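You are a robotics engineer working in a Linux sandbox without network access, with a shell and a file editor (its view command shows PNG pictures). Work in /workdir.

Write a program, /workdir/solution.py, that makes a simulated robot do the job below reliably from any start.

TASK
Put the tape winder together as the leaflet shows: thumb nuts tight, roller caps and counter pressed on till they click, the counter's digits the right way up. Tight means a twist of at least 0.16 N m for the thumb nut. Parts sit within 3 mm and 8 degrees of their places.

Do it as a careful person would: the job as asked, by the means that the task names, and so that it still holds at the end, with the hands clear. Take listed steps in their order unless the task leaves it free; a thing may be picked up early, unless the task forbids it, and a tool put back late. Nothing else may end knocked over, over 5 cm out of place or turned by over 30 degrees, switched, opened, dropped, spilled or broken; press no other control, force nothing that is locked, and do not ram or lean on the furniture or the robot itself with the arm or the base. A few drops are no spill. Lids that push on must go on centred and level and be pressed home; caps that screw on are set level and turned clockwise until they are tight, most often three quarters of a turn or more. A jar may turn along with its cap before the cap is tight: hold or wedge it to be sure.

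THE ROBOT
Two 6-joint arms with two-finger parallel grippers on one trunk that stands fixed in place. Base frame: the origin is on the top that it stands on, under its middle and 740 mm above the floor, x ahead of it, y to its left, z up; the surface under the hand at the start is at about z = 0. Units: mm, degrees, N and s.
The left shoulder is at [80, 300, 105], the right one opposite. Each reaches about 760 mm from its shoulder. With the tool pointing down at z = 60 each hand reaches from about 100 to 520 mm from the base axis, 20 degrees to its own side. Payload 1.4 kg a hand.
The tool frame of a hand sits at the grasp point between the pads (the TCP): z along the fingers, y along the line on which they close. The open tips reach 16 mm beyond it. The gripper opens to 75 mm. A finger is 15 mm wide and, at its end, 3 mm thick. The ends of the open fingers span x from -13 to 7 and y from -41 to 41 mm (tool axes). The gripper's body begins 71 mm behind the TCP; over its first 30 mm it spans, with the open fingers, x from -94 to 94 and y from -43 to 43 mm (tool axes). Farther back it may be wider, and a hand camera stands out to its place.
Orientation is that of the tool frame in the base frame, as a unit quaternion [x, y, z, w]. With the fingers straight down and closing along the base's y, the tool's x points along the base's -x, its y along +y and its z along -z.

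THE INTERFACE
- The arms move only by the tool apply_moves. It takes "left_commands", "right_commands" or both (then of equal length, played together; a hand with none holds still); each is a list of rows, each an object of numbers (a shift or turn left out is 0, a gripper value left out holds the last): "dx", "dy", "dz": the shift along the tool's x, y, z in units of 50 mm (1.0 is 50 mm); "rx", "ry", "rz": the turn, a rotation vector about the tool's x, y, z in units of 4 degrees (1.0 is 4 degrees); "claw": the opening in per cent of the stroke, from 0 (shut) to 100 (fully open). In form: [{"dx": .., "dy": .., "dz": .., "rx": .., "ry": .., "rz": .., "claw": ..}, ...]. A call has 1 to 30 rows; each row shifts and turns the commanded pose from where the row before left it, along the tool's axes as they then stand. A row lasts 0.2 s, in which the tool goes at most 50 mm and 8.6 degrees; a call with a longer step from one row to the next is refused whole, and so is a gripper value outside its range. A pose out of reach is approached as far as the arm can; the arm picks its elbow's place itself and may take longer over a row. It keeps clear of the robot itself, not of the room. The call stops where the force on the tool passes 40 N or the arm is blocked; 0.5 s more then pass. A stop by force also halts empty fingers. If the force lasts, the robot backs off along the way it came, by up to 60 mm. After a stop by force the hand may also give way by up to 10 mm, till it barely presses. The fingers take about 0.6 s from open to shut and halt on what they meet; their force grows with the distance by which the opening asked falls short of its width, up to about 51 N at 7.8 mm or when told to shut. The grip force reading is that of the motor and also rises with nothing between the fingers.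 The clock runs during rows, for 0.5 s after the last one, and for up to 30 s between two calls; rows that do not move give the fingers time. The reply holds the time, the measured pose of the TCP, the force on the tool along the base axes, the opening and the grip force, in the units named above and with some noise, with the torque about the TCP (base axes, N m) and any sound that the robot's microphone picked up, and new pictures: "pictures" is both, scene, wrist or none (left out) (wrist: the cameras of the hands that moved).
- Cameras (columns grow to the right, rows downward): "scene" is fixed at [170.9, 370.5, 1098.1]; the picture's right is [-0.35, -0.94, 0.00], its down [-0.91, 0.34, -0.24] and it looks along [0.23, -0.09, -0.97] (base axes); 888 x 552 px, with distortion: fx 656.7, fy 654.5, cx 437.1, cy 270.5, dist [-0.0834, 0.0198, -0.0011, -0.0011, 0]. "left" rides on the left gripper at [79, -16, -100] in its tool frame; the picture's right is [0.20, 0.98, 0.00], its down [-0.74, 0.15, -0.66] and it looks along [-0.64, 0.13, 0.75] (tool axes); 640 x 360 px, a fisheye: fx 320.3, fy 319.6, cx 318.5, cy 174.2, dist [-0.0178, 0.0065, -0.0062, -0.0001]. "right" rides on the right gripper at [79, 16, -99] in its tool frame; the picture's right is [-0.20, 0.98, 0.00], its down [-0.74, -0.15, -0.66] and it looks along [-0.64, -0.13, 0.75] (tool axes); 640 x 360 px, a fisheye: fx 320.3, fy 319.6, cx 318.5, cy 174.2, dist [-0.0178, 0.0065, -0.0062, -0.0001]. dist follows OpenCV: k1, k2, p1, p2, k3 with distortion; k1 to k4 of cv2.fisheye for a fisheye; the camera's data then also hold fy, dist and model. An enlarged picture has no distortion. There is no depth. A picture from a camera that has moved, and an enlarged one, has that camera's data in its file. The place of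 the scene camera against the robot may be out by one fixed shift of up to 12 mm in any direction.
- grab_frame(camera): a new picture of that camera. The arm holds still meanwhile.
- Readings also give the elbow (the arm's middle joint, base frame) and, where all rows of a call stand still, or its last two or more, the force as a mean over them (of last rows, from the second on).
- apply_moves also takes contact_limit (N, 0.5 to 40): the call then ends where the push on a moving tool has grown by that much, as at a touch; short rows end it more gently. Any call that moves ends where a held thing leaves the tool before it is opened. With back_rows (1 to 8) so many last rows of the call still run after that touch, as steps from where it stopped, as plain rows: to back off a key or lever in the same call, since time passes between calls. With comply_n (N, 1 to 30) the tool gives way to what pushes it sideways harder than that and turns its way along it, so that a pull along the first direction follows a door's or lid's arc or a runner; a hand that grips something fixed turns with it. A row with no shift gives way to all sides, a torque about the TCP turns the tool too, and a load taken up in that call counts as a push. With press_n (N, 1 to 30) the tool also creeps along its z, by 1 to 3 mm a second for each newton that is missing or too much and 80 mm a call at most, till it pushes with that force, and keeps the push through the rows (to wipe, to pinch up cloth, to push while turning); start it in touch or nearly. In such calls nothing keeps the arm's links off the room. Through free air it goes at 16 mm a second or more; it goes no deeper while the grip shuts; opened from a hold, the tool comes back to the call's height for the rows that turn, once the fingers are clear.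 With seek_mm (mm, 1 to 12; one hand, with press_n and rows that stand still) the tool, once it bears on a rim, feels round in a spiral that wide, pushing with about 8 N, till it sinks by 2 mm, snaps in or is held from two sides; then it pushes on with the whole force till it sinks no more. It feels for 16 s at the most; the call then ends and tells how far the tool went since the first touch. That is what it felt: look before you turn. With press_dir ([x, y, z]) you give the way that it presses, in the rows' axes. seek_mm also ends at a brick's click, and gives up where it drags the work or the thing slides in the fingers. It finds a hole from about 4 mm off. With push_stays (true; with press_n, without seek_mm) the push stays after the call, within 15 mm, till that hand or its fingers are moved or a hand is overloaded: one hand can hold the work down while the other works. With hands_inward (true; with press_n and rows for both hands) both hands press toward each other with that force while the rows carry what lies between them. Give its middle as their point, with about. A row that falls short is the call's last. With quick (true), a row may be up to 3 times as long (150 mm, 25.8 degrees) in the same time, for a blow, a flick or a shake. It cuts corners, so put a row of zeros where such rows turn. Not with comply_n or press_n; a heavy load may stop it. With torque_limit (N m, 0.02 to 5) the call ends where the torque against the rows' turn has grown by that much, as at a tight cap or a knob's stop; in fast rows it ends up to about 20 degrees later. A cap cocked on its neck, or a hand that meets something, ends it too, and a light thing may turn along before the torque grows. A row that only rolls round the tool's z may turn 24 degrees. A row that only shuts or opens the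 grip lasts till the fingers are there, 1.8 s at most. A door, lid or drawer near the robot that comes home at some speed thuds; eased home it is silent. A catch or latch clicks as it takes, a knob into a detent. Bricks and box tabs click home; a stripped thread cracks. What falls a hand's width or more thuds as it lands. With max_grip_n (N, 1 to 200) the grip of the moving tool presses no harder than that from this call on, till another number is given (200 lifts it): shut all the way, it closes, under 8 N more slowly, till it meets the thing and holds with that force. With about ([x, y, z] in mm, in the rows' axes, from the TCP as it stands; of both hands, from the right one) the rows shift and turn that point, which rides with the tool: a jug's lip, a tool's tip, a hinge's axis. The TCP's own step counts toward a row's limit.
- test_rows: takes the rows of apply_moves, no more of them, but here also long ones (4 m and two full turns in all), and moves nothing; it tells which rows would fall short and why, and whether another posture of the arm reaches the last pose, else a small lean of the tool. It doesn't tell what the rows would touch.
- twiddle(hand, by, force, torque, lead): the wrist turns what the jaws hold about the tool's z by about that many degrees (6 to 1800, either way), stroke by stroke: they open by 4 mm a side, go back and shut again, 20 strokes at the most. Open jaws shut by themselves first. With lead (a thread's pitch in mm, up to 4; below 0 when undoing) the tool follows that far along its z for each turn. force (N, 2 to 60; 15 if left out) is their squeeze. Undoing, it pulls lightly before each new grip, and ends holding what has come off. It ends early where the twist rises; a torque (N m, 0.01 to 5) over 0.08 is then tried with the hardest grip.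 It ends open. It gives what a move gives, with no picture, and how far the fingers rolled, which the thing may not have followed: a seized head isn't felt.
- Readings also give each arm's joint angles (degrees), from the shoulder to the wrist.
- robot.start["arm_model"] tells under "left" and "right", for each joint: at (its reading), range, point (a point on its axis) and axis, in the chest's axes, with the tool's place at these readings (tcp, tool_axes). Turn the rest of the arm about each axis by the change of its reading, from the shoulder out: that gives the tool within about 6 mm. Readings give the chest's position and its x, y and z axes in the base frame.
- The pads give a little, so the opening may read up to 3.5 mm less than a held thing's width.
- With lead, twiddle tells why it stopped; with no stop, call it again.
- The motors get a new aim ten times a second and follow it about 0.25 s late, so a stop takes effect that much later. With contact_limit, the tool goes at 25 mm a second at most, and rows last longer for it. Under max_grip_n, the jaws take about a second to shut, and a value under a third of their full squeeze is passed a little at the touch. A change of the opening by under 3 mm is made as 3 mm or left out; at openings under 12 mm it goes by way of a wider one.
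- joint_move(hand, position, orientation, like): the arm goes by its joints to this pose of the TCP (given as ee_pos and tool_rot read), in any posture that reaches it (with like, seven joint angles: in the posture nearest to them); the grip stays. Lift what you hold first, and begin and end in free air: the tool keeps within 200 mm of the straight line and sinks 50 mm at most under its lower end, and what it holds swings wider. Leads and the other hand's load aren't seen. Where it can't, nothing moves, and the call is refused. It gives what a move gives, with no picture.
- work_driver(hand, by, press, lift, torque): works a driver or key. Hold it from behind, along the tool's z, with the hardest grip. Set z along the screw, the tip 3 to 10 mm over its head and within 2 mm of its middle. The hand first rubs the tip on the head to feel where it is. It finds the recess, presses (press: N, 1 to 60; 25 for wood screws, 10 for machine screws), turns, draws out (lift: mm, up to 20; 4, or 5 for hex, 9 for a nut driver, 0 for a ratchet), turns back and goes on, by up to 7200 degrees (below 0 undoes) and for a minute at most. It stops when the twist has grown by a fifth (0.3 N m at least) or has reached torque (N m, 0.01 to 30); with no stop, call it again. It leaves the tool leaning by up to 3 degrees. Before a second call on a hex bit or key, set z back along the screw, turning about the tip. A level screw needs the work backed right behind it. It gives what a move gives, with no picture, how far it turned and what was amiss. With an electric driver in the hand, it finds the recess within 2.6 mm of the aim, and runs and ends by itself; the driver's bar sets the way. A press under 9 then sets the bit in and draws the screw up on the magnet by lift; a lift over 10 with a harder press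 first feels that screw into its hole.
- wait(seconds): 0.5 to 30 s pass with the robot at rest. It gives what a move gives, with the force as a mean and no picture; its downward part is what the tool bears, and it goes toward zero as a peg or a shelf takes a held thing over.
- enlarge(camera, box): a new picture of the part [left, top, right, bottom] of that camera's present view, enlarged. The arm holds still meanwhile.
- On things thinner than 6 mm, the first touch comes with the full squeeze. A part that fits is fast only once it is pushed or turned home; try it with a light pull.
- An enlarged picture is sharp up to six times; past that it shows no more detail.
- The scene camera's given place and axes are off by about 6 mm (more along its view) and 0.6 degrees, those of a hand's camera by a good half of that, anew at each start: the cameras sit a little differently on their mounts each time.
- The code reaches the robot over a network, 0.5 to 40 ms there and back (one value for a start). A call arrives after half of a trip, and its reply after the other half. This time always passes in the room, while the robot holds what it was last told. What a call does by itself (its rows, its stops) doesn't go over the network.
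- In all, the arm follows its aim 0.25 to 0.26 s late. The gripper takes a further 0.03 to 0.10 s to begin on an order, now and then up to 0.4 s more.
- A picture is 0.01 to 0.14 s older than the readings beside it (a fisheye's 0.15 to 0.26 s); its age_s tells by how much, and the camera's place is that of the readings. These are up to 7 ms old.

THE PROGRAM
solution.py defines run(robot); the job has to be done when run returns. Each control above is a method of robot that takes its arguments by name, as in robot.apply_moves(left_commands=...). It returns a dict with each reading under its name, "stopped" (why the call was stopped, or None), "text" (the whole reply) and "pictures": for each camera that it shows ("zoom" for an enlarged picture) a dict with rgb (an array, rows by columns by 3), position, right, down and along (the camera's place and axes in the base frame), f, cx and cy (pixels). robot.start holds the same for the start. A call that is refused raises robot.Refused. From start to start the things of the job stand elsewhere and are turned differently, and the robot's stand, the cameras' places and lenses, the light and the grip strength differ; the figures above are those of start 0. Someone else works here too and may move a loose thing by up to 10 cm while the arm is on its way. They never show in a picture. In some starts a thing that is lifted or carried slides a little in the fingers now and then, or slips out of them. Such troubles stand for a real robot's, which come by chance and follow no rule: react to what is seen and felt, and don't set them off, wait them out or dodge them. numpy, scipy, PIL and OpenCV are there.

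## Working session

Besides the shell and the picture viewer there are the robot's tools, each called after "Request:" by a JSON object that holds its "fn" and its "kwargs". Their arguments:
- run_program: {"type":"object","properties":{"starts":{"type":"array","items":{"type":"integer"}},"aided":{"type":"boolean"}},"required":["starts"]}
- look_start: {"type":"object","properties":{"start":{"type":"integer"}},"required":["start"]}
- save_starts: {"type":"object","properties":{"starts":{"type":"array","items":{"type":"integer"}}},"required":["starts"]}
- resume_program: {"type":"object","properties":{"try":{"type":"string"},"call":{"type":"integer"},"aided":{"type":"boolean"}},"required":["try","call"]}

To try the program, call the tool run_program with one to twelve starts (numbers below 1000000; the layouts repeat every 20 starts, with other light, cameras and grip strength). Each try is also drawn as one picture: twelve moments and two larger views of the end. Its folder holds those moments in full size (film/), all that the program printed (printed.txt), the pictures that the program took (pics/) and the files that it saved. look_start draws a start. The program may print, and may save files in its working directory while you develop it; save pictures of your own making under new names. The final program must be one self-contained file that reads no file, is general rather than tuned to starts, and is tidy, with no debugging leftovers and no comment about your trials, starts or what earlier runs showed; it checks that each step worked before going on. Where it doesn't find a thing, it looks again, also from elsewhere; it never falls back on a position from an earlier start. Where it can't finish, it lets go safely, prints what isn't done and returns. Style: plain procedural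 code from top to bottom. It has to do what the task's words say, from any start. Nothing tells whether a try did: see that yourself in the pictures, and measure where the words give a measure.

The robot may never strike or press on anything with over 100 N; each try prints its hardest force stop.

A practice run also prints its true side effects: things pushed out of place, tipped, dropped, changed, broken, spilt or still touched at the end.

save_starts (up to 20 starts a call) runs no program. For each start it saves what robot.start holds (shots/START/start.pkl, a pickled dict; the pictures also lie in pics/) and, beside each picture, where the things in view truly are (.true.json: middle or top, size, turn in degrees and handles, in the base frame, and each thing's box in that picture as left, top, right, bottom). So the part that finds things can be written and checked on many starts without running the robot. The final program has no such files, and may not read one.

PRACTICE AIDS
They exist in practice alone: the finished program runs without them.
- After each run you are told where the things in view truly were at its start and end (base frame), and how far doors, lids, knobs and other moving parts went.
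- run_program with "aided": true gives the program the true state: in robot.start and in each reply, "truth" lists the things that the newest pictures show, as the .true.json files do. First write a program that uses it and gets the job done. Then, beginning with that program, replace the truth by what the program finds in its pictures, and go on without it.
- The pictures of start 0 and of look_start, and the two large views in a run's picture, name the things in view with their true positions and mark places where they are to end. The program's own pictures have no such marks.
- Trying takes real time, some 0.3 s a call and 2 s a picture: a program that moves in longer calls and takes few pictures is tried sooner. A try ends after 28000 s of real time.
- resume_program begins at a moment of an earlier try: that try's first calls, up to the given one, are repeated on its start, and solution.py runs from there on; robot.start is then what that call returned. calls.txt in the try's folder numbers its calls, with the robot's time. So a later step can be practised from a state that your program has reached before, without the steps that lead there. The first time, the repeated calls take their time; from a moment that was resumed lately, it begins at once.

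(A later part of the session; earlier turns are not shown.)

```bash
cd /workdir && wc -l src/*.py && cat b.sh && cat src/p1.py
```

```text
   54 src/dbg.py
  335 src/p1.py
  338 src/p2.py
  150 src/p3.py
   74 src/p4.py
   80 src/p5.py
  182 src/p6.py
   86 src/p7.py
    8 src/t1.py
   15 src/t2.py
   34 src/t3.py
   24 src/t4.py
   27 src/t5.py
   28 src/t6.py
   25 src/t7.py
 1460 total
cd /workdir; cat src/p?.py src/$1.py src/dbg.py > solution.py
"""Puts the tape winder together with the left arm, guided by its hand camera.

Poses are 4x4 matrices in the robot's base frame; lengths are in mm, angles in degrees.
"""
from functools import lru_cache
from types import SimpleNamespace

import cv2
import numpy as np
from scipy.optimize import least_squares
from scipy.spatial import ConvexHull
from scipy.spatial.transform import Rotation

S = SimpleNamespace()


class Trouble(Exception):
    """A step did not work."""


def note(*words):
    pass


# ---------------------------------------------------------------- poses

def shift(x, y, z):
    T = np.eye(4)
    T[:3, 3] = x, y, z
    return T


def turn(axis, angle):
    c, s = np.cos(np.radians(angle)), np.sin(np.radians(angle))
    i, j = (axis + 1) % 3, (axis + 2) % 3
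    T = np.eye(4)
    T[i, i], T[i, j], T[j, i], T[j, j] = c, -s, s, c
    return T


def twist(x):
    T = shift(*x[:3])
    T[:3, :3] = cv2.Rodrigues(np.radians(np.array(x[3:], float)))[0]
    return T


def untwist(T):
    return np.r_[T[:3, 3], Rotation.from_matrix(T[:3, :3]).as_rotvec(degrees=True)]


def inv(T):
    return np.linalg.inv(T)


def apply(T, points):
    return np.asarray(points, float) @ T[:3, :3].T + T[:3, 3]


def wrap(angle):
    return (angle + 180) % 360 - 180


def heading(v):
    return np.degrees(np.arctan2(v[1], v[0]))


def lean(T):
    return np.degrees(np.arccos(np.clip(T[2, 2], -1, 1)))


def apart(A, B):
    return np.hypot(*(A[:2, 3] - B[:2, 3]))


# ---------------------------------------------------------------- the arm's model

SHOULDER = np.array([60, 300, 105.1])
DOWN = np.diag([-1.0, 1, -1, 1])
JOINT_ZERO = np.array([0, 0, 90, 90, 90, 0])
JOINT_LOW = np.array([-140, -80, 21, -80, 10, -112])
JOINT_HIGH = np.array([140, 110, 168, 79, 170, 112])
LINKS = [shift(*SHOULDER), shift(20, 0, 0), shift(0, 0, 264), shift(245, 0, 60), shift(0, 0, -74), np.eye(4)]
AXES = [(2, -1), (1, 1), (1, 1), (1, 1), (0, 1), (2, 1)]
FLANGE_TO_TOOL = shift(-44, 0, -166.3) @ DOWN
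MASSES = [(1, 1.4, (0, 0, 132)), (2, 1.0, (122, 0, 30)), (2, 0.6, (245, 0, 60)), (5, 1.2, (-6, 0, -46))]


def link_poses(q):
    T, poses = np.eye(4), []
    for link, (axis, sign), angle in zip(LINKS, AXES, q - JOINT_ZERO):
        T = T @ link @ turn(axis, sign * angle)
        poses.append(T)
    return poses


def forward(q):
    return link_poses(q)[-1] @ FLANGE_TO_TOOL


def inverse(T):
    """The joint angles for a pose of the tool, or None if it is too far."""
    wrist = T @ inv(FLANGE_TO_TOOL)
    q1 = -heading(wrist[:3, 3] - SHOULDER)
    wrist = turn(2, q1) @ shift(*-SHOULDER) @ wrist
    pitch = np.degrees(np.arctan2(wrist[0, 2], wrist[2, 2]))
    q5 = np.degrees(np.arcsin(np.clip(-wrist[1, 2], -1, 1)))
    q6 = np.degrees(np.arctan2(wrist[1, 0], wrist[1, 1]))
    x, _, z = wrist[:3, 3] - (20, 0, 0) + 74 * turn(1, pitch)[:3, 2]
    span, upper, fore = np.hypot(x, z), 264, np.hypot(245, 60)
    if not 50 < span < upper + fore:
        return None
    q2 = np.degrees(np.arctan2(x, z) - np.arccos((upper**2 + span**2 - fore**2) / (2 * upper * span)))
    q3 = 180 - np.degrees(np.arccos((upper**2 + fore**2 - span**2) / (2 * upper * fore)) + np.arctan2(245, 60))
    return np.array([q1, q2, q3, pitch - q2 - q3, q5, q6]) + JOINT_ZERO


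def joint_torques(q, pushes):
    """The torques (N m) on the joints from forces (N) at points on the links."""
    poses, torques = link_poses(q), np.zeros(6)
    axes = np.array([sign * T[:3, axis] for T, (axis, sign) in zip(poses, AXES)])
    origins = np.array([T[:3, 3] for T in poses])
    for link, force, point in pushes:
        moments = np.cross(apply(poses[link], point) - origins, force) / 1000
        torques[:link + 1] += (moments * axes).sum(1)[:link + 1]
    return torques


def weights(q):
    return joint_torques(q, [(link, (0, 0, -9.81 * mass), point) for link, mass, point in MASSES])


def true_pose(q):
    """Where the tool truly is at these joint readings."""
    return forward(q + S.offset + S.flex * weights(q))


def readings_for(T):
    """The joint readings at which the tool is truly at T, or None if the arm cannot go there."""
    q = inverse(T)
    if q is None or (q < JOINT_LOW).any() or (q > JOINT_HIGH).any():
        return None
    q = q - S.offset - S.flex * weights(q - S.offset - S.flex * weights(q))
    return q if q[2] > JOINT_LOW[2] - 4 and q[3] < JOINT_HIGH[3] + 2 else None


def hand_pose(point, yaw, tilt, side=0):
    """The tool at a point, facing along yaw, with its fingers tilted that way from straight down."""
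    return shift(*point) @ turn(2, yaw) @ turn(0, side) @ turn(1, -tilt) @ DOWN


def bearing(point):
    return heading(point[:2] - SHOULDER[:2])


def radius(point):
    return np.hypot(*(point[:2] - SHOULDER[:2]))


def polar(angle, distance, z):
    return np.array([SHOULDER[0] + distance * np.cos(np.radians(angle)),
                     SHOULDER[1] + distance * np.sin(np.radians(angle)), z])


# ---------------------------------------------------------------- shapes

def ring(x, y, z, r):
    """Points along an edge, each with the edge's direction."""
    count = int(np.clip(4 * r, 16, 72))
    a = np.arange(count) * 2 * np.pi / count
    return np.c_[x + r * np.cos(a), y + r * np.sin(a), np.full(count, z), -np.sin(a), np.cos(a), np.zeros(count)]


def line(p, q, count):
    p, q = np.array(p, float), np.array(q, float)
    along = (np.arange(count)[:, None] + 1) / (count + 1)
    return np.c_[p + along * (q - p), np.tile((q - p) / np.linalg.norm(q - p), (count, 1))]


def rectangle(x, y, z, half_x, half_y, count):
    c = [(x + i * half_x, y + j * half_y, z) for i, j in ((-1, -1), (1, -1), (1, 1), (-1, 1))]
    return np.vstack([line(c[i - 1], c[i], count) for i in range(4)])


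def solid(points):
    """The planes round the convex hull of the points."""
    return np.unique(ConvexHull(points).equations.round(5), axis=0)


def box(x, y, half_x, half_y, z0, z1):
    return solid([(x + i * half_x, y + j * half_y, z) for i in (-1, 1) for j in (-1, 1) for z in (z0, z1)])


def shape(edges=(), rods=(), solids=()):
    """A shape has sharp edges, round rods whose outline depends on the view, and solids that hide things."""
    return SimpleNamespace(edges=list(edges), rods=list(rods), solids=list(solids))


def rod(p, q, r, count):
    return np.c_[line(p, q, count), np.full(count, r)]


def post(x, y, r, z0, z1):
    return rod((x, y, z0), (x, y, z1), r, int(min(z1 - z0, 16)))


def turned(profile, x=0, y=0, skip=None):
    """A round shape from the (radius, height) corners of its profile, from the bottom up."""
    form = shape([ring(x, y, z, r) for i, (r, z) in enumerate(profile) if i != skip])
    a = np.arange(20) * np.pi / 10
    for (r0, z0), (r1, z1) in zip(profile, profile[1:]):
        if z1 > z0:
            form.solids.append(solid([(x + r * np.cos(t), y + r * np.sin(t), z)
                                      for r, z in ((r0, z0), (r1, z1)) for t in a]))
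        if r0 == r1 and z1 > z0 + 4:
            form.rods.append(post(x, y, r0, z0, z1))
    return form


def rounded_box(half_x, half_y, height, r, count):
    corners = np.array([(i * (half_x - r), j * (half_y - r), z) for i in (-1, 1) for j in (-1, 1) for z in (r, height - r)])
    ways = np.array([(i, j, k) for i in (-1, 0, 1) for j in (-1, 0, 1) for k in (-1, 0, 1) if i or j or k])
    ways = ways / np.linalg.norm(ways, axis=1, keepdims=True)
    planes = np.c_[ways, -(corners @ ways.T).max(0) - r]
    rods = [rod(p, q, r, count) for p in corners for q in corners if (q >= p).all() and (q - p > 15).sum() == (q > p).sum() == 1]
    return shape([], rods, [planes])


def outline(form, eye):
    """All edges of a shape, with the sides of its rods as seen from the eye."""
    edges = list(form.edges)
    if form.rods:
        points, along, r = np.hsplit(np.vstack(form.rods), [3, 6])
        to_eye = np.cross(np.cross(along, eye - points), along)
        distance = np.maximum(np.linalg.norm(to_eye, axis=1, keepdims=True), r)
        aside = np.cross(along, to_eye) * np.sqrt(1 - (r / distance)**2)
        edges += [np.c_[points + r / distance * (to_eye * r / distance + side * aside), along] for side in (-1, 1)]
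    return np.vstack(edges)


def outer_points(form):
    return outline(form, np.array([600, 400, 800]))[:, :3]


def hidden(points, eye, solids, grow):
    """Which points lie behind one of the solids, grown by a margin, as seen from the eye."""
    result = np.zeros(len(points), bool)
    for planes in solids:
        a = points @ planes[:, :3].T + planes[:, 3] - grow
        b = planes[:, :3] @ eye + planes[:, 3] - grow
        t = a / np.where(a == b, 1e-9, a - b)
        enter = np.where(a > 0, np.where(b > 0, 2, t), 0).max(1)
        leave = np.where(b > 0, t, 1).min(1)
        result |= leave > enter
    return result


def distance_to(points, solids):
    """A lower bound of each point's distance from the solids."""
    return np.min([(points @ planes[:, :3].T + planes[:, 3]).max(1) for planes in solids], axis=0)


SPINDLES = [(-86, 20), (86, 20)]
PINS = [(-62, -58), (0, -40), (62, -58)]
SOCKET = (0, 31)


def base_shape():
    form = rounded_box(135, 80, 14, 2.7, 36)
    for x, y in SPINDLES:
        form.edges += [ring(x, y, 17.1, 13.85), ring(x, y, 57.5, 5), ring(x, y, 67.1, 3)]
        form.rods += [post(x, y, 5, 19, 56), post(x, y, 4, 60, 66)]
        form.solids += turned([(5, 14), (5, 57.5), (4, 57.5), (4, 66.5)], x, y).solids
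    for x, y in PINS:
        form.edges += [ring(x, y, 17.1, 6.9), ring(x, y, 51.9, 1.8)]
        form.rods += [post(x, y, 3, 19, 41), post(x, y, 3, 42, 50.5)]
        form.solids += turned([(3, 14), (3, 51)], x, y).solids
    for z in (14, 21.85):
        form.edges += [rectangle(*SOCKET, z, 24.55, 20.85, 10), rectangle(*SOCKET, z, 20.5, 16.8, 10)]
    for side in (-1, 1):
        form.solids += [box(side * 22.5, SOCKET[1], 2, 20.85, 13, 21.85),
                        box(0, SOCKET[1] + side * 18.8, 24.5, 2.05, 13, 21.85)]
    return form


@lru_cache(64)
def finger_shape(gap):
    """The two fingers in the tool's frame."""
    corners = np.array([(7, 0, 16), (7.25, 2.8, 17.2), (7.5, 7.7, -11.1), (7.7, 25, -53), (-5.8, 0, 16),
                        (-43.6, 1.8, -27.6), (-5.8, 2.8, 17.2), (-30, 7.7, -11.1), (7.5, 1, -11.1),
                        (7.7, 3, -53), (-62, 3, -53), (-62, 25, -53)])
    form = shape()
    for side in (-1, 1):
        c = corners * (1, side, 1) + (0, side * gap / 2, 0)
        form.edges += [line(c[1], c[2], 14), line(c[2], c[3], 16), line(c[0], c[1], 3)]
        if gap > (30 if side > 0 else 60):
            form.edges += [line(c[4], c[5], 16), line(c[0], c[4], 6)]
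        form.solids += [solid(c[[0, 1, 2, 4, 6, 7, 8]]), solid(c[[2, 3, 5, 7, 8, 9, 10, 11]])]
    return form


def counter_shape():
    form = rounded_box(20, 16, 34.1, 2.3, 20)
    form.edges += [rectangle(0, -6.5, 34.2, 17.1, 7.5, 16), ring(10.1, 8.5, 34.1, 4.1)]
    form.solids += turned([(4.1, 33), (4.1, 36.5)], 10.1, 8.5).solids
    return form


def kind(form, reach, height, grip_z, squeeze, colour, patch):
    """A kind of part: how far it spreads and how high it is, at what height and how hard the fingertips take it,
    and its colour at a patch of points on its upper side."""
    return SimpleNamespace(form=form, reach=reach, height=height, grip_z=grip_z, squeeze=squeeze,
                           colour=np.array(colour, float), patch=patch[:, :3])


def flange_shape(height):
    return turned([(45, 0), (45, 3), (12, 3), (12, height), (5.4, height)])


KINDS = {
    'counter': kind(counter_shape(), 26, 37, 14, 40, (150, 150, 148), rectangle(-6, 9, 34, 9, 3, 5)),
    'lower flange': kind(flange_shape(20), 45, 20, 6.5, 25, (155, 155, 150), ring(0, 0, 3, 38)),
    'full roll': kind(turned([(29, 0), (29, 20), (14.55, 20), (12.65, 20)]), 29, 20, 6, 20, (42, 42, 42),
                      ring(0, 0, 20, 23)),
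    'empty core': kind(turned([(17, 0), (17, 20), (12.6, 20)]), 17, 20, 5, 10, (165, 115, 70), ring(0, 0, 20, 15)),
    'upper flange': kind(flange_shape(16), 45, 16, 5.5, 25, (35, 70, 150), ring(0, 0, 3, 30)),
    'crank flange': kind(flange_shape(16), 45, 16, 5.5, 25, (160, 35, 30), ring(0, 0, 3, 26)),
    'thumb nut': kind(turned([(8.2, 0), (8.2, 6.9), (15, 6.9), (15, 16), (13, 18)]), 15, 18, 4.5, 25, (48, 48, 48),
                      ring(0, 0, 18, 9)),
    'guide roller': kind(turned([(10, 0), (10, 24), (3.43, 24)]), 10, 24, 7, 20, (205, 205, 195), ring(0, 0, 24, 7)),
    'roller cap': kind(turned([(7.8, 0.63), (8, 1.5), (8, 12), (6, 14)], skip=1), 8, 14, 3, 35, (205, 170, 35), ring(0, 0, 14, 4)),
}
BASE = base_shape()
PLATE_COLOUR = np.array([72.0, 105, 85])
TRAY_FLOOR, RIM_HEIGHT = 4, 12
```

```bash
cd /workdir && cat src/p2.py
```

```text
# ---------------------------------------------------------------- moving

FRICTION = np.array([0.3, 0.6, 0.55, 0.55, 0.45, 0.4])
BACKLASH = np.array([0.17, 0.09, 0.02, 0.02, 0.07, 0.05])
STIFFNESS = np.array([1.4, 1.4, 1.4, 0.175, 0.175, 0.175])
RUN_UP = np.array([0.6, 0.6, 0, 1.1, 0, 0])
CAMERA_CORNERS = [(x, y, z) for x, z in ((95, -84), (63, -113), (111, -103), (79, -132)) for y in (-42, 10)]
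BODY_CORNERS = [(x, y, z) for x in (-94, 10) for y in (-45, 45) for z in (-71, -130)]
HAND_SOLIDS = [solid(CAMERA_CORNERS), solid(BODY_CORNERS), box(40, -16, 40, 12, -130, -105)]


def take_in(reply):
    """Keeps a reply's readings, less the backlash that the motors have taken up."""
    q = np.delete(reply['left_joint angles'], 2)
    finer = forward(q)
    finer[:3, 3] = reply['left_ee_pos']
    if q[2] > 35:
        q = inverse(finer)
    S.q = q if S.aim is None else q - BACKLASH * np.clip((S.aim - q) / FRICTION, -1, 1)
    S.tool = true_pose(S.q)
    S.gap = reply['left_finger_gap']
    S.reply = reply


def row_between(A, B):
    values = untwist(inv(A) @ B) / (50, 50, 50, 4, 4, 4)
    return dict(zip(('dx', 'dy', 'dz', 'rx', 'ry', 'rz'), values.tolist()))


def command(aims, step=25, **options):
    """Leads the commanded joint angles through the aims, in rows of at most step mm; tells whether all rows ran."""
    rows = []
    for aim in aims:
        length = max(np.linalg.norm((forward(aim) - forward(S.aim))[:3, 3]), 3 * np.abs(aim - S.aim).sum())
        poses = [forward(q) for q in np.linspace(S.aim, aim, int(length / step) + 2)]
        rows += [row_between(A, B) for A, B in zip(poses, poses[1:])]
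        S.aim = aim
    for first in range(0, len(rows), 30):
        take_in(S.robot.apply_moves(left_commands=rows[first:first + 30], **options))
        if S.reply['stopped']:
            S.aim = S.q
            return False
    return True


def steer(goals, step=25, free=True, pause=True, push=None):
    """Takes the joints through the goals, leading each by its friction, and by what it needs for the fingertips to
    push with a force. In free air, the lag that is left afterwards shows how far the command has drifted."""
    aims, last, ways = [], S.q, np.zeros(6)
    for goal in goals:
        ways, last = goal - last, goal
        aim = goal + (FRICTION + BACKLASH) * np.clip(ways / 0.25, -1, 1)
        aims += [aim if push is None else aim + lead_for(goal, push, (0, 0, 16))] * (1 + pause)
    if not command(aims + aims[-1:] * (not pause), step):
        raise Trouble('the arm was stopped: ' + str(S.reply['stopped']))
    if free and push is None:
        S.aim = S.aim + 0.15 * (S.q - last) * (np.abs(ways) > 1)


def lead_for(q, force, point):
    """How far the soft joints must be led for a point of the tool to push with a force."""
    return joint_torques(q, [(5, force, apply(FLANGE_TO_TOOL, point))]) / STIFFNESS


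def set_claw(gap, force=200):
    """Opens or shuts the fingers to a gap."""
    row = {'claw': float(np.clip(gap / 75 * 100, 0, 100))}
    take_in(S.robot.apply_moves(left_commands=[row, {'dx': 0}], max_grip_n=force))


def need(T):
    q = readings_for(T)
    if q is None:
        raise Trouble('a place is out of reach')
    return q


def room_between(T, points, solids, thing):
    """How far a body at T, given by its outer points and its solids, stays from a thing."""
    to_thing = inv(thing.pose) @ T
    return min(distance_to(apply(to_thing, points), thing.form.solids).min(),
               distance_to(apply(inv(to_thing), outer_points(thing.form)[::2]), solids).min())


def clearance(T, gap, but=None):
    """How far the hand at T stays from the table and from the known things. The fingers, whose place is known
    better, may come closer."""
    corners, fingers = np.array(CAMERA_CORNERS + BODY_CORNERS), finger_shape(round(gap))
    room = apply(T, corners)[:, 2].min() - RIM_HEIGHT
    for thing in S.things:
        if thing is not S.held and thing is not but:
            if apart(thing.pose, T) < thing.reach + 190:
                room = min(room, room_between(T, corners, HAND_SOLIDS, thing))
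            if apart(thing.pose, T) < thing.reach + 100:
                room = min(room, 3 * room_between(T, outer_points(fingers), fingers.solids, thing))
    return room


def way_clearance(T):
    """How far the hand at T and what it holds stay from everything."""
    room = clearance(T, S.gap)
    if S.held:
        pose, points = T @ S.grip, outer_points(S.held.form)[::2]
        room = min([room, apply(pose, points)[:, 2].min() - RIM_HEIGHT] +
                   [room_between(pose, points, S.held.form.solids, thing) for thing in S.things
                    if thing is not S.held and apart(thing.pose, pose) < thing.reach + 90])
    return room


def raised(T, z):
    """The readings for T lifted to a height, and drawn in towards the shoulder as far as that needs."""
    for inward in range(0, 300, 10):
        point = polar(bearing(T[:3, 3]), radius(T[:3, 3]) - inward, max(z, T[2, 3]))
        q = readings_for(shift(*(point - T[:3, 3])) @ T)
        if q is not None:
            return q
    raise Trouble('the hand cannot rise there')


def travel(T):
    """Moves the tool through free air to about T, over whatever is in the way."""
    goal = need(T)
    margin = min(22, way_clearance(S.tool) - 1, way_clearance(T) - 1)
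    for z in (None, 70, 90, 110, 130, 160, 200):
        stops = [S.q] + [raised(P, z) for P in (S.tool, T) if z and P[2, 3] < z] + [goal]
        way = [q for a, b in zip(stops, stops[1:]) for q in np.linspace(a, b, int(np.abs(b - a).max() / 2.5) + 2)[1:]]
        if all(way_clearance(true_pose(q)) > margin for q in way):
            break
    steer(stops[1:])
    S.bias = np.zeros(6)


# ---------------------------------------------------------------- seeing

def project(picture, points):
    """The pixels of points that are given in the base frame."""
    x, y, z = np.moveaxis(apply(picture.view, points), -1, 0)
    if picture.dist is None:
        scale = 1 / np.maximum(z, 1e-3)
    else:
        r = np.hypot(x, y) + 1e-9
        angle = np.arctan2(r, z)
        scale = angle * np.polyval(np.r_[picture.dist[::-1], 1], np.minimum(angle**2, 1.7)) / r
    return np.stack([picture.fx * x * scale + picture.cx, picture.fy * y * scale + picture.cy], -1)


def sample(image, pixels):
    flat = pixels.reshape(-1, 2).astype(np.float32)
    grid = np.resize(flat, (len(flat) // 1000 + 1, 1000, 2))
    values = cv2.remap(image, grid, None, cv2.INTER_LINEAR, borderMode=cv2.BORDER_REPLICATE)
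    return values.reshape(-1, image.shape[2])[:len(flat)].reshape(pixels.shape[:-1] + (-1,))


def in_frame(picture, pixels, margin=4):
    return ((pixels > margin) & (pixels < np.array(picture.image.shape[1::-1]) - 1 - margin)).all(-1)


def place_camera(picture, tool):
    picture.tool = tool
    picture.view = inv(tool @ S.mount)
    picture.eye = (tool @ S.mount)[:3, 3]
    return picture


def as_picture(data):
    picture = SimpleNamespace(image=cv2.GaussianBlur(data['rgb'].astype(np.float32), (0, 0), 0.7),
                              fx=data['f'], fy=data.get('fy', data['f']), cx=data['cx'], cy=data['cy'],
                              dist=data.get('dist'), q=S.q, fingers=finger_shape(round(S.gap, 1)))
    return place_camera(picture, S.tool)


def box_picture(left, top, right, bottom):
    return as_picture(S.robot.enlarge(camera='left', box=[float(left), float(top), float(right), float(bottom)])
                      ['pictures']['zoom'])


def wide_picture():
    return box_picture(110, 0, 530, 150)


def close_picture(points, margin=12):
    """An enlarged picture that shows these points."""
    pixels = project(place_camera(S.lens, S.tool), points)
    middle = np.clip((pixels.min(0) + pixels.max(0)) / 2, (60, 30), (580, 330))
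    half = np.clip(np.abs(pixels - middle).max(0) + margin, 45, 190)
    return box_picture(*np.maximum(middle - half, 0), *np.minimum(middle + half, (640, 360)))


def unhidden(picture, points, but=None):
    """Which points are hidden neither by the fingers nor by a known thing."""
    to_tool = inv(picture.tool)
    free = ~hidden(apply(to_tool, points), apply(to_tool, picture.eye), picture.fingers.solids,
                   0.3 if but is S.held else 1.5)
    for thing in S.things:
        pose = picture.tool @ S.grip if thing is S.held else thing.pose
        if thing is not but and np.linalg.norm(pose[:3, 3] - points.mean(0)) < 300:
            free &= ~hidden(apply(inv(pose), points), apply(inv(pose), picture.eye), thing.form.solids, 1.0)
    return free


def visible_edges(picture, thing, T):
    eye = apply(inv(T), picture.eye)
    edges = outline(thing.form, eye)
    edges = edges[in_frame(picture, project(picture, apply(T, edges[:, :3])))]
    edges = edges[~hidden(edges[:, :3], eye, thing.form.solids, -0.3)]
    return edges[unhidden(picture, apply(T, edges[:, :3]), thing)] if len(edges) else edges


def edge_pixels(picture, T, edges):
    """The pixels of edge points, and the unit normals of the edges there."""
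    pixels = project(picture, apply(T, edges[..., :3]))
    along = project(picture, apply(T, edges[..., :3] + 0.05 * edges[..., 3:])) - pixels
    along /= np.linalg.norm(along, axis=-1, keepdims=True) + 1e-12
    return pixels, along[..., ::-1] * (1, -1)


def steps_across(picture, pixels, normals, reach):
    """Where the picture has steps along each normal, and how clear they are."""
    offsets = np.arange(-reach - 1, reach + 1.01, 0.5)
    grid = pixels[:, None] + offsets[:, None] * normals[:, None]
    sideways = (normals[:, ::-1] * (-1, 1))[:, None]
    colours = sum(sample(picture.image, grid + k * sideways) for k in (-1.2, 0, 1.2)) / 3
    change = colours[:, 2:] - colours[:, :-2]
    size = np.sqrt(change.mean(2)**2 + 3 * change.var(2))
    before, here, after = size[:, :-2], size[:, 1:-1], size[:, 2:]
    where = offsets[2:-2] + 0.25 * (before - after) / np.minimum(before - 2 * here + after, -1e-6)
    contrast = here / (0.03 * colours.mean(2)[:, 2:-2] + 1.2)
    peak = (here > before) & (here >= after)
    return peak * where, peak * contrast**2 / (contrast**2 + 2) * np.sqrt(np.minimum(contrast, 9))


def fit_edges(pictures, edges_of, expected, spread, reaches, T):
    """The pose near the expected one at which a shape's edges lie on the pictures' edges, and the share that do."""
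    share = 0
    for reach in reaches:
        views = []
        for picture in pictures:
            edges = edges_of(picture, T)
            if len(edges):
                pixels, normals = edge_pixels(picture, T, edges)
                steps = steps_across(picture, pixels, normals, int(np.ceil(1.5 * reach)))
                views.append((picture, edges[:, :3], pixels, normals, *steps))
        if sum(len(view[1]) for view in views) < 12:
            return T, 0
        for turn_number in range(4):
            sigma = max(0.6 * reach * 0.8**turn_number, 0.6)
            H = np.diag(1 / np.square(spread))
            b = -H @ untwist(inv(expected) @ T)
            nudged = [T] + [T @ twist(0.01 * unit) for unit in np.eye(6)]
            hits = []
            for picture, points, pixels, normals, where, clear in views:
                across = np.array([((project(picture, apply(P, points)) - pixels) * normals).sum(1) for P in nudged])
                J = (across[1:] - across[0]).T / 0.01
                misses = where - across[0][:, None]
                merit = clear * np.exp(-0.5 * (misses / sigma)**2)
                best = np.arange(len(points)), merit.argmax(1)
                weight = np.minimum(merit[best], 1) / (1 + (misses[best] / (0.6 * sigma))**2) / (2 * sigma**2)
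                H += J.T @ (J * weight[:, None])
                b += J.T @ (weight * misses[best])
                hits.append((np.abs(misses[best]) < max(1.2, 0.6 * reach)) & (clear[best] > 0.4))
            T = T @ twist(np.linalg.solve(H, b))
            share = np.concatenate(hits).mean()
    return T, share


def swing_onto_edges(picture, thing, T, span):
    """Moves a pose across the view, by up to span degrees, to where its edges agree best with the picture."""
    edges = visible_edges(picture, thing, T)
    if not len(edges):
        return T
    normals = edge_pixels(picture, T, edges)[1]
    ticks = np.linspace(-span, span, 25)
    swings = [inv(picture.view) @ turn(0, a) @ turn(1, b) @ picture.view @ T for a in ticks for b in ticks]
    pixels = np.array([project(picture, apply(P, edges[:, :3])) for P in swings])
    blur = np.clip(0.55 * picture.fx * np.radians(span / 12), 1.2, 4)
    agreement = sample(edge_directions(picture.image, blur), pixels) * -doubled(*normals.T)
    return swings[(agreement.sum(-1) * in_frame(picture, pixels)).sum(-1).argmax()]


def fit_thing(picture, thing, expected, spread, slack):
    """Fits a thing whose edges may lie up to slack mm from where they are expected. A doubtful fit is tried again
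    from the best place within that slack."""
    distance = np.linalg.norm(picture.eye - expected[:3, 3])
    scale = picture.fx / distance

    def fit(start, slack):
        first, last = np.clip(slack * scale, 3, 45), max(2, 0.45 * scale)
        reaches = np.geomspace(first, last, 3 + int(first > 4 * last) + int(first > 8 * last))
        return fit_edges([picture], lambda picture, T: visible_edges(picture, thing, T), expected, spread, reaches, start)

    best = fit(expected, slack)
    if best[1] < 0.85:
        other = fit(swing_onto_edges(picture, thing, expected, np.degrees(1.5 * slack / distance)), 0.5 * slack)
        best = other if other[1] > best[1] + 0.03 else best
    return best


def edge_directions(image, blur):
    """The direction of the edge at each pixel, as the cosine and sine of twice its angle; zero where there is none."""
    image = cv2.GaussianBlur(image, (0, 0), blur)
    gx, gy = cv2.Sobel(image, -1, 1, 0) / 8, cv2.Sobel(image, -1, 0, 1) / 8
    floor = 3 * ((0.02 * image.mean(2) + 1) / blur)**2
    doubled = np.dstack([(gy * gy - gx * gx).sum(2), (-2 * gx * gy).sum(2)])
    return doubled / ((gx * gx + gy * gy).sum(2) + floor)[..., None]


def doubled(x, y):
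    return np.stack([x * x - y * y, 2 * x * y], -1)


def colour_gap(colours, wanted):
    """How unlike the wanted colour these are, with little weight on brightness; under 1 is alike."""
    ratio = np.log((colours * S.balance + 12) / (wanted + 12))
    return np.sqrt(ratio.var(-1) / 0.15**2 + (ratio.mean(-1) / 0.6)**2)


def view_from_above(picture, middle, half, z, step):
    """The picture laid out on a level plane round a middle: the plane's points, their colours, and which are seen."""
    ticks = np.arange(-half, half, step)
    points = np.stack(np.broadcast_arrays(middle[0] + ticks[None], middle[1] + ticks[:, None], z), -1)
    pixels = project(picture, points)
    return points, sample(picture.image, pixels), in_frame(picture, pixels)


def middle_of_view(picture):
    ray = inv(picture.view)[:3, :3] @ (0, -0.4, 1)
    return picture.eye - ray * picture.eye[2] / ray[2]


def correlate(image, points, values, step):
    """For each cell, the mean of the image at the points round it, times their values."""
    cells = np.round(points[:, :2] / step).astype(int)
    half = np.abs(cells).max()
    kernel = np.zeros((2 * half + 1, 2 * half + 1), np.float32)
    np.add.at(kernel, (cells[:, 1] + half, cells[:, 0] + half), values / len(cells))
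    return cv2.filter2D(image.astype(np.float32), -1, kernel, borderType=cv2.BORDER_CONSTANT)
```

```bash
cd /workdir && cat src/p3.py src/p4.py src/p5.py
```

```text
# ---------------------------------------------------------------- finding the camera, the base and the arm's errors

def park_right_arm():
    """Draws the idle right hand back from the work."""
    position = np.array(S.reply['right_ee_pos'])
    axes = Rotation.from_quat(S.reply['right_tool_rot']).as_matrix()
    way = np.array([210, -330, max(position[2], 150)]) - position
    count = int(np.linalg.norm(way) / 25) + 1
    row = dict(zip(('dx', 'dy', 'dz'), (axes.T @ way / count / 50).tolist()))
    take_in(S.robot.apply_moves(right_commands=[row] * count))


def calibrate_camera():
    """Finds how the camera sits on the hand from pictures of the fingers."""
    pictures = []
    for gap in (9, 41, 75):
        set_claw(gap)
        pictures.append(place_camera(box_picture(190, 80, 450, 280), np.eye(4)))

    def edges_of(picture, T):
        edges = np.vstack(picture.fingers.edges)
        return edges[in_frame(picture, project(picture, apply(T, edges[:, :3])))]

    T, share = fit_edges(pictures, edges_of, np.eye(4), (3, 3, 3, 0.35, 0.35, 0.35),
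                         (45, 35, 25, 16, 10, 6, 4, 3, 2), np.eye(4))
    note('fingers', untwist(T), share)
    if share > 0.6:
        S.mount = inv(T) @ S.mount
    return share > 0.6


def best_rectangle(points, votes, half_x, half_y):
    """The pose at which a rectangle covers the most votes in a view from above, and their mean there."""
    cells = np.array([(x, y, 0) for x in range(2 - half_x, half_x, 4) for y in range(2 - half_y, half_y, 4)])
    scores = np.array([correlate(votes, apply(turn(2, yaw), cells), 1, 4) for yaw in range(0, 180, 3)])
    yaw, row, column = np.unravel_index(scores.argmax(), scores.shape)
    return shift(*points[row, column, :2], 0) @ turn(2, 3 * yaw), scores.max()


def guess_base(picture):
    """Rough poses of the base from the green of its plate, both ways round."""
    points, colours, seen = view_from_above(picture, middle_of_view(picture), 380, 13, 4)
    logs = np.log((colours + 8) / (np.percentile(colours[seen], 70, axis=0) + 8))
    green = seen & (logs[..., 1] - logs[..., 0] > 0.17) & (logs[..., 1] - logs[..., 2] > 0.02)
    T, score = best_rectangle(points, green - 0.4 * (seen & ~green & (logs.mean(-1) > -0.8)), 135, 80)
    return [T, T @ turn(2, 180)] if score > 0.3 else []


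def find_base(picture):
    """The base's pose in a picture, with no knowledge of where it was, or None."""
    fits = []
    for guess in guess_base(picture):
        T, _ = fit_thing(picture, S.base, guess, (30, 30, 30, 6, 6, 6), 20)
        fits.append(fit_thing(picture, S.base, T, (30, 30, 30, 6, 6, 6), 8))
    note('base guesses', [share for _, share in fits])
    T, share = max(fits, key=lambda fit: fit[1], default=(None, 0))
    return T if share > 0.55 else None


def search_base():
    """Looks round for the base and returns the picture that shows it."""
    for angle, distance, z, tilt in ((0, 250, 200, 20), (-15, 210, 190, 16), (15, 320, 220, 25), (-40, 250, 200, 20),
                                     (40, 250, 200, 20), (0, 370, 220, 28)):
        travel(hand_pose(polar(angle, distance, z), angle, tilt))
        picture = wide_picture()
        T = find_base(picture)
        if T is not None:
            S.base.pose = T
            return picture
    raise Trouble('the winder base was not found')


def fit_arm(sightings):
    """Fits the joints' offsets and flex, and the base's pose, to sightings of the base from several postures."""
    first = true_pose(sightings[0][0]) @ sightings[0][1]
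    level = shift(*first[:2, 3], 0) @ turn(2, heading(first[:3, 0]))
    loads = [weights(q) for q, _ in sightings]
    usual_flex = np.array([0, 0.09, 0.08, 0.6, 0.5, 0])
    spread = np.r_[1e-3, [4] * 5, 1e-3, 0.05, 0.1, 0.5, 0.7, 1e-3, 40, 40, 3, 0.02, 0.02, 10, [0.15] * 3, [0.3] * 3]

    def misfit(x):
        x = x * spread
        to_base, mount = inv(level @ twist(x[12:18])), twist(x[18:])
        return np.concatenate([untwist(to_base @ forward(q + x[:6] + (usual_flex + x[6:12]) * load) @ mount @ seen)
                               / (0.5, 0.5, 0.4, 0.1, 0.1, 0.15) for (q, seen), load in zip(sightings, loads)])

    result = least_squares(lambda x: np.r_[misfit(x), x], np.zeros(24), loss='soft_l1', f_scale=2, max_nfev=25)
    x = result.x * spread
    S.offset, S.flex, S.base.pose = x[:6], usual_flex + x[6:12], level @ twist(x[12:18])
    S.tool = true_pose(S.q)
    S.armnote = ('arm', x, 'rms', misfit(result.x).reshape(-1, 6).std(0))
    return twist(x[18:])


def pose_looking_at(point, yaw, tilt, distance):
    """The tool's pose from which the camera sees the point at a distance, well clear of the fingers."""
    T = hand_pose((0, 0, 0), yaw, tilt)
    return shift(*(point - apply(T @ S.mount, distance * np.array([0, -0.42, 0.91])))) @ T


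def calibrate_arm():
    """Looks at the base from many postures to learn how far the joint readings are from the truth."""
    loose = (10, 10, 10, 3, 3, 3)
    picture = search_base()
    sightings = [(picture.q, inv(picture.tool) @ S.base.pose)]
    fit_arm(sightings)
    for x, yaw, tilt, distance in ((0, 0, 20, 260), (40, -35, 15, 240), (-40, -45, 32, 250), (-50, 0, 40, 230),
                                   (-40, 40, 30, 230), (30, 45, 18, 230), (70, 10, 5, 200), (60, -60, 20, 210),
                                   (-60, -15, 20, 200), (0, 15, 35, 280)):
        point = apply(S.base.pose, (x, 0, 20))
        T = pose_looking_at(point, bearing(point) + yaw, tilt, distance)
        travel(true_pose(raised(T, 125)))
        picture = wide_picture()
        T = swing_onto_edges(picture, S.base, S.base.pose, 6 if len(sightings) < 5 else 2)
        T, share = fit_thing(picture, S.base, T, loose, 7)
        if share > 0.55:
            sightings.append((picture.q, inv(picture.tool) @ T))
            mount = fit_arm(sightings)
    if len(sightings) < 6:
        raise Trouble('the base was not seen well enough to guide the arm')
    S.sightings = sightings
    S.mount = mount @ S.mount
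    note(len(sightings), *S.armnote, 'base', untwist(S.base.pose))
    S.things.append(S.base)
    plate = apply(T, [(x, y, 14) for x in range(-120, 121, 10) for y in range(-70, 71, 10)])
    pixels = project(picture, plate)
    S.balance = PLATE_COLOUR / np.median(sample(picture.image, pixels[in_frame(picture, pixels)]), axis=0)


def begin(robot):
    vars(S).clear()
    S.robot, S.held, S.things = robot, None, []
    S.aim, S.offset, S.flex, S.balance = None, np.zeros(6), np.zeros(6), np.ones(3)
    S.base = SimpleNamespace(name='winder base', form=BASE, reach=157, pose=np.eye(4), seat=None)
    take_in(robot.start)
    S.aim = S.q
    camera = robot.start['pictures']['left']
    seat = shift(*camera['position'])
    seat[:3, :3] = Rotation.from_matrix(np.c_[camera['right'], camera['down'], camera['along']]).as_matrix()
    S.mount = inv(S.tool) @ seat
    S.lens = as_picture(camera)
    park_right_arm()
    travel(true_pose(raised(hand_pose(S.tool[:3, 3], bearing(S.tool[:3, 3]), 20), 200)))
    for angle in (25, 50, -20, 0):
        travel(hand_pose(polar(angle, 250, 200), angle, 20))
        if calibrate_camera():
            return
    raise Trouble('the fingers were not seen clearly')


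# ---------------------------------------------------------------- finding the parts

def new_part(name, pose):
    return SimpleNamespace(name=name, pose=pose, seat=None, **vars(KINDS[name]))


def colour_misfit(picture, part, T):
    """How unlike its kind a part at T is in colour."""
    points = apply(T, part.patch)
    pixels = project(picture, points)
    seen = in_frame(picture, pixels) & unhidden(picture, points, part)
    return np.median(colour_gap(sample(picture.image, pixels[seen]), part.colour)) if seen.mean() > 0.3 else 9


def guess_parts(picture, name, middle, half):
    """Rough poses of upright parts of a kind, from the colour and the edges of their upper side."""
    sort = KINDS[name]
    level, step = sort.patch[0, 2], 1.25 if sort.reach < 40 else 2
    points, colours, seen = view_from_above(picture, middle, half, TRAY_FLOOR + level, step)
    directions = edge_directions(colours, 0.9) * seen[..., None]
    alike = (colour_gap(colours, sort.colour) < 1.3) & seen
    edges = outline(sort.form, np.array([0, 0, 999]))
    edges = edges[(np.abs(edges[:, 2] - level) < 2.5) & (np.abs(edges[:, 5]) < 0.1)]
    yaws = range(0, 360, 10 if name == 'counter' else 360)
    scores = []
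    for yaw in yaws:
        spots, along = apply(turn(2, yaw), edges[:, :3]), doubled(*apply(turn(2, yaw), edges[:, 3:]).T[:2])
        score = sum(correlate(directions[..., k], spots, along[:, k], step) for k in (0, 1))
        scores.append(score * (correlate(alike, apply(turn(2, yaw), sort.patch), 1, step) > 0.55))
    best, guesses = np.max(scores, axis=0), []
    while best.max() > 0.25 and len(guesses) < 6:
        row, column = np.unravel_index(best.argmax(), best.shape)
        yaw = yaws[np.argmax([score[row, column] for score in scores])]
        guesses.append(shift(*points[row, column, :2], TRAY_FLOOR) @ turn(2, yaw))
        cv2.circle(best, (int(column), int(row)), int(1.3 * sort.reach / step), 0, -1)
    return guesses


def spot_parts(picture, name, middle=None, half=300):
    """The loose upright parts of a kind that a picture shows."""
    found = []
    for guess in guess_parts(picture, name, middle_of_view(picture) if middle is None else middle, half):
        part = new_part(name, guess)
        part.pose, share = fit_thing(picture, part, guess, (4, 4, 2, 0.2, 0.2, 6), 2.5)
        part.share = share
        if share > 0.55 and colour_misfit(picture, part, part.pose) < 1.2:
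            found.append(part)
    return found


def look_towards(point, distance=290):
    """Brings the camera over a point, or as near to that as the arm can, and takes a wide picture."""
    tilt = np.interp(radius(point), (300, 700), (14, 33))
    T = pose_looking_at(point, bearing(point), tilt, distance)
    travel(true_pose(raised(T, 130)))
    return wide_picture()


def take_stock(picture, names):
    """Adds the parts that a picture shows to the known ones."""
    found = [part for name in names for part in spot_parts(picture, name)]
    for part in sorted(found, key=lambda part: -part.share - part.reach / 200):
        foot = apply(inv(S.base.pose), part.pose[:3, 3])
        on_base = abs(foot[0]) < 135 and abs(foot[1]) < 80
        if not on_base and all(apart(part.pose, other.pose) > 0.8 * (part.reach + other.reach) for other in S.things[1:]):
            S.things.append(part)
            note('found', part.name, part.pose[:3, 3], heading(part.pose[:3, 0]), part.share)


def survey():
    """Looks for the parts on both sides of the base."""
    for x, y in ((-285, 40), (285, 20), (-285, 120), (285, 110)):
        take_stock(look_towards(apply(S.base.pose, (x, y, 0))), KINDS)


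# ---------------------------------------------------------------- planning a grasp

def grasp_pose(part, yaw, tilt, side=0):
    """The tool's pose with the part's axis between the pads and the fingertips at the part's height for that."""
    T = hand_pose((0, 0, 0), yaw, tilt, side)
    pinch = apply(T, (0.6 + 0.15 * (tilt - 20), 0, 16))
    lowest = apply(T, (7, 0, 16))[2] - abs(np.sin(np.radians(side))) * grip_width(part, yaw) / 2
    return shift(*(part.pose[:3, 3] - (pinch[0], pinch[1], lowest - part.grip_z))) @ T


def grip_width(part, yaw):
    """The part's width between fingers that face along yaw."""
    if part.name == 'counter':
        return 32 if abs(np.cos(np.radians(yaw - heading(part.pose[:3, 0])))) > 0.7 else 40
    return 24 if 'flange' in part.name else 2 * part.reach


def within_reach(T):
    """Whether the arm reaches T with something to spare."""
    outward = polar(bearing(T[:3, 3]), 10, 0) - polar(0, 0, 0)
    return all(readings_for(shift(*spare) @ T) is not None for spare in (outward + (0, 0, 6), -outward))


def awkwardness(T, room):
    """A cost for working at T with that much room round the hand."""
    away = abs(wrap(heading(T[:3, 1]) - 90 - bearing(T[:3, 3])))
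    return away / 10 + away**2 / 1000 + 1.5 * max(0, 16 - room) if room > 4 else np.inf


def plan_placing(part, grip, width, job):
    """The cost of the best way to seat a part that is held so, and its turn on the seat."""
    options = []
    for spin in [0] if job.keyed else range(0, 360, 10):
        T = S.base.pose @ job.seat @ turn(2, spin) @ inv(grip)
        if within_reach(T) and within_reach(shift(0, 0, job.top + 10) @ T):
            room = min(clearance(T, width + 12, part), clearance(shift(0, 0, job.mouth) @ T, width, part))
            options.append((awkwardness(T, room), spin))
    return min(options, default=(np.inf, 0))


def plan_grasp(part, job, steepest=40):
    """The best yaw, tilt and sideways tilt to take a part for a job, or None."""
    yaws = bearing(part.pose[:3, 3]) + np.arange(-70, 71, 10)
    if part.name == 'counter':
        yaws = heading(part.pose[:3, 0]) + np.arange(0, 360, 90)
    options = []
    for tilt in range(10, steepest + 1, 3):
        for yaw in yaws:
            for side in (0, -5, 5, -10, 10) if part.name == 'counter' else (0,):
                T = grasp_pose(part, yaw, tilt, side)
                if within_reach(T):
                    room = clearance(T, min(75, grip_width(part, yaw) + 18), part)
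                    options.append((awkwardness(T, room) + 0.5 * abs(tilt - 16) + 0.7 * abs(side), yaw, tilt, side))
    best, choice = np.inf, None
    for cost, yaw, tilt, side in sorted(options)[:25]:
        if cost < best and job:
            grip = inv(grasp_pose(part, yaw, tilt)) @ part.pose
            cost += plan_placing(part, grip, grip_width(part, yaw), job)[0]
        if cost < best:
            best, choice = cost, (yaw, tilt, side)
    S.cost = best
    return choice


def job(name, x, y, z, mouth, play, top=0):
    """A part's seat on the base, the height at which it meets its guide, how far aside it may be there, and the
    height that it has to clear."""
    return SimpleNamespace(name=name, seat=shift(x, y, z), mouth=mouth - z, play=play, top=max(mouth, top) - z,
                           keyed=name in ('counter',))


JOBS = ([job('counter', *SOCKET, 14, 21.85, 1.1)] +
        [job('lower flange', x, y, 17.5, 67.1, 1.5) for x, y in SPINDLES] +
        [job('full roll', *SPINDLES[0], 20.5, 37.5, 0.7, 67), job('empty core', *SPINDLES[1], 20.5, 37.5, 0.7, 67)] +
        [job('upper flange', *SPINDLES[0], 40.5, 67.1, 1.5), job('crank flange', *SPINDLES[1], 40.5, 67.1, 1.5)] +
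        [job('thumb nut', x, y, 56.5, 67.1, 1) for x, y in SPINDLES] +
        [job('guide roller', x, y, 17.5, 51.9, 1.2) for x, y in PINS] +
        [job('roller cap', x, y, 44, 51.9, 1.1) for x, y in PINS])
```

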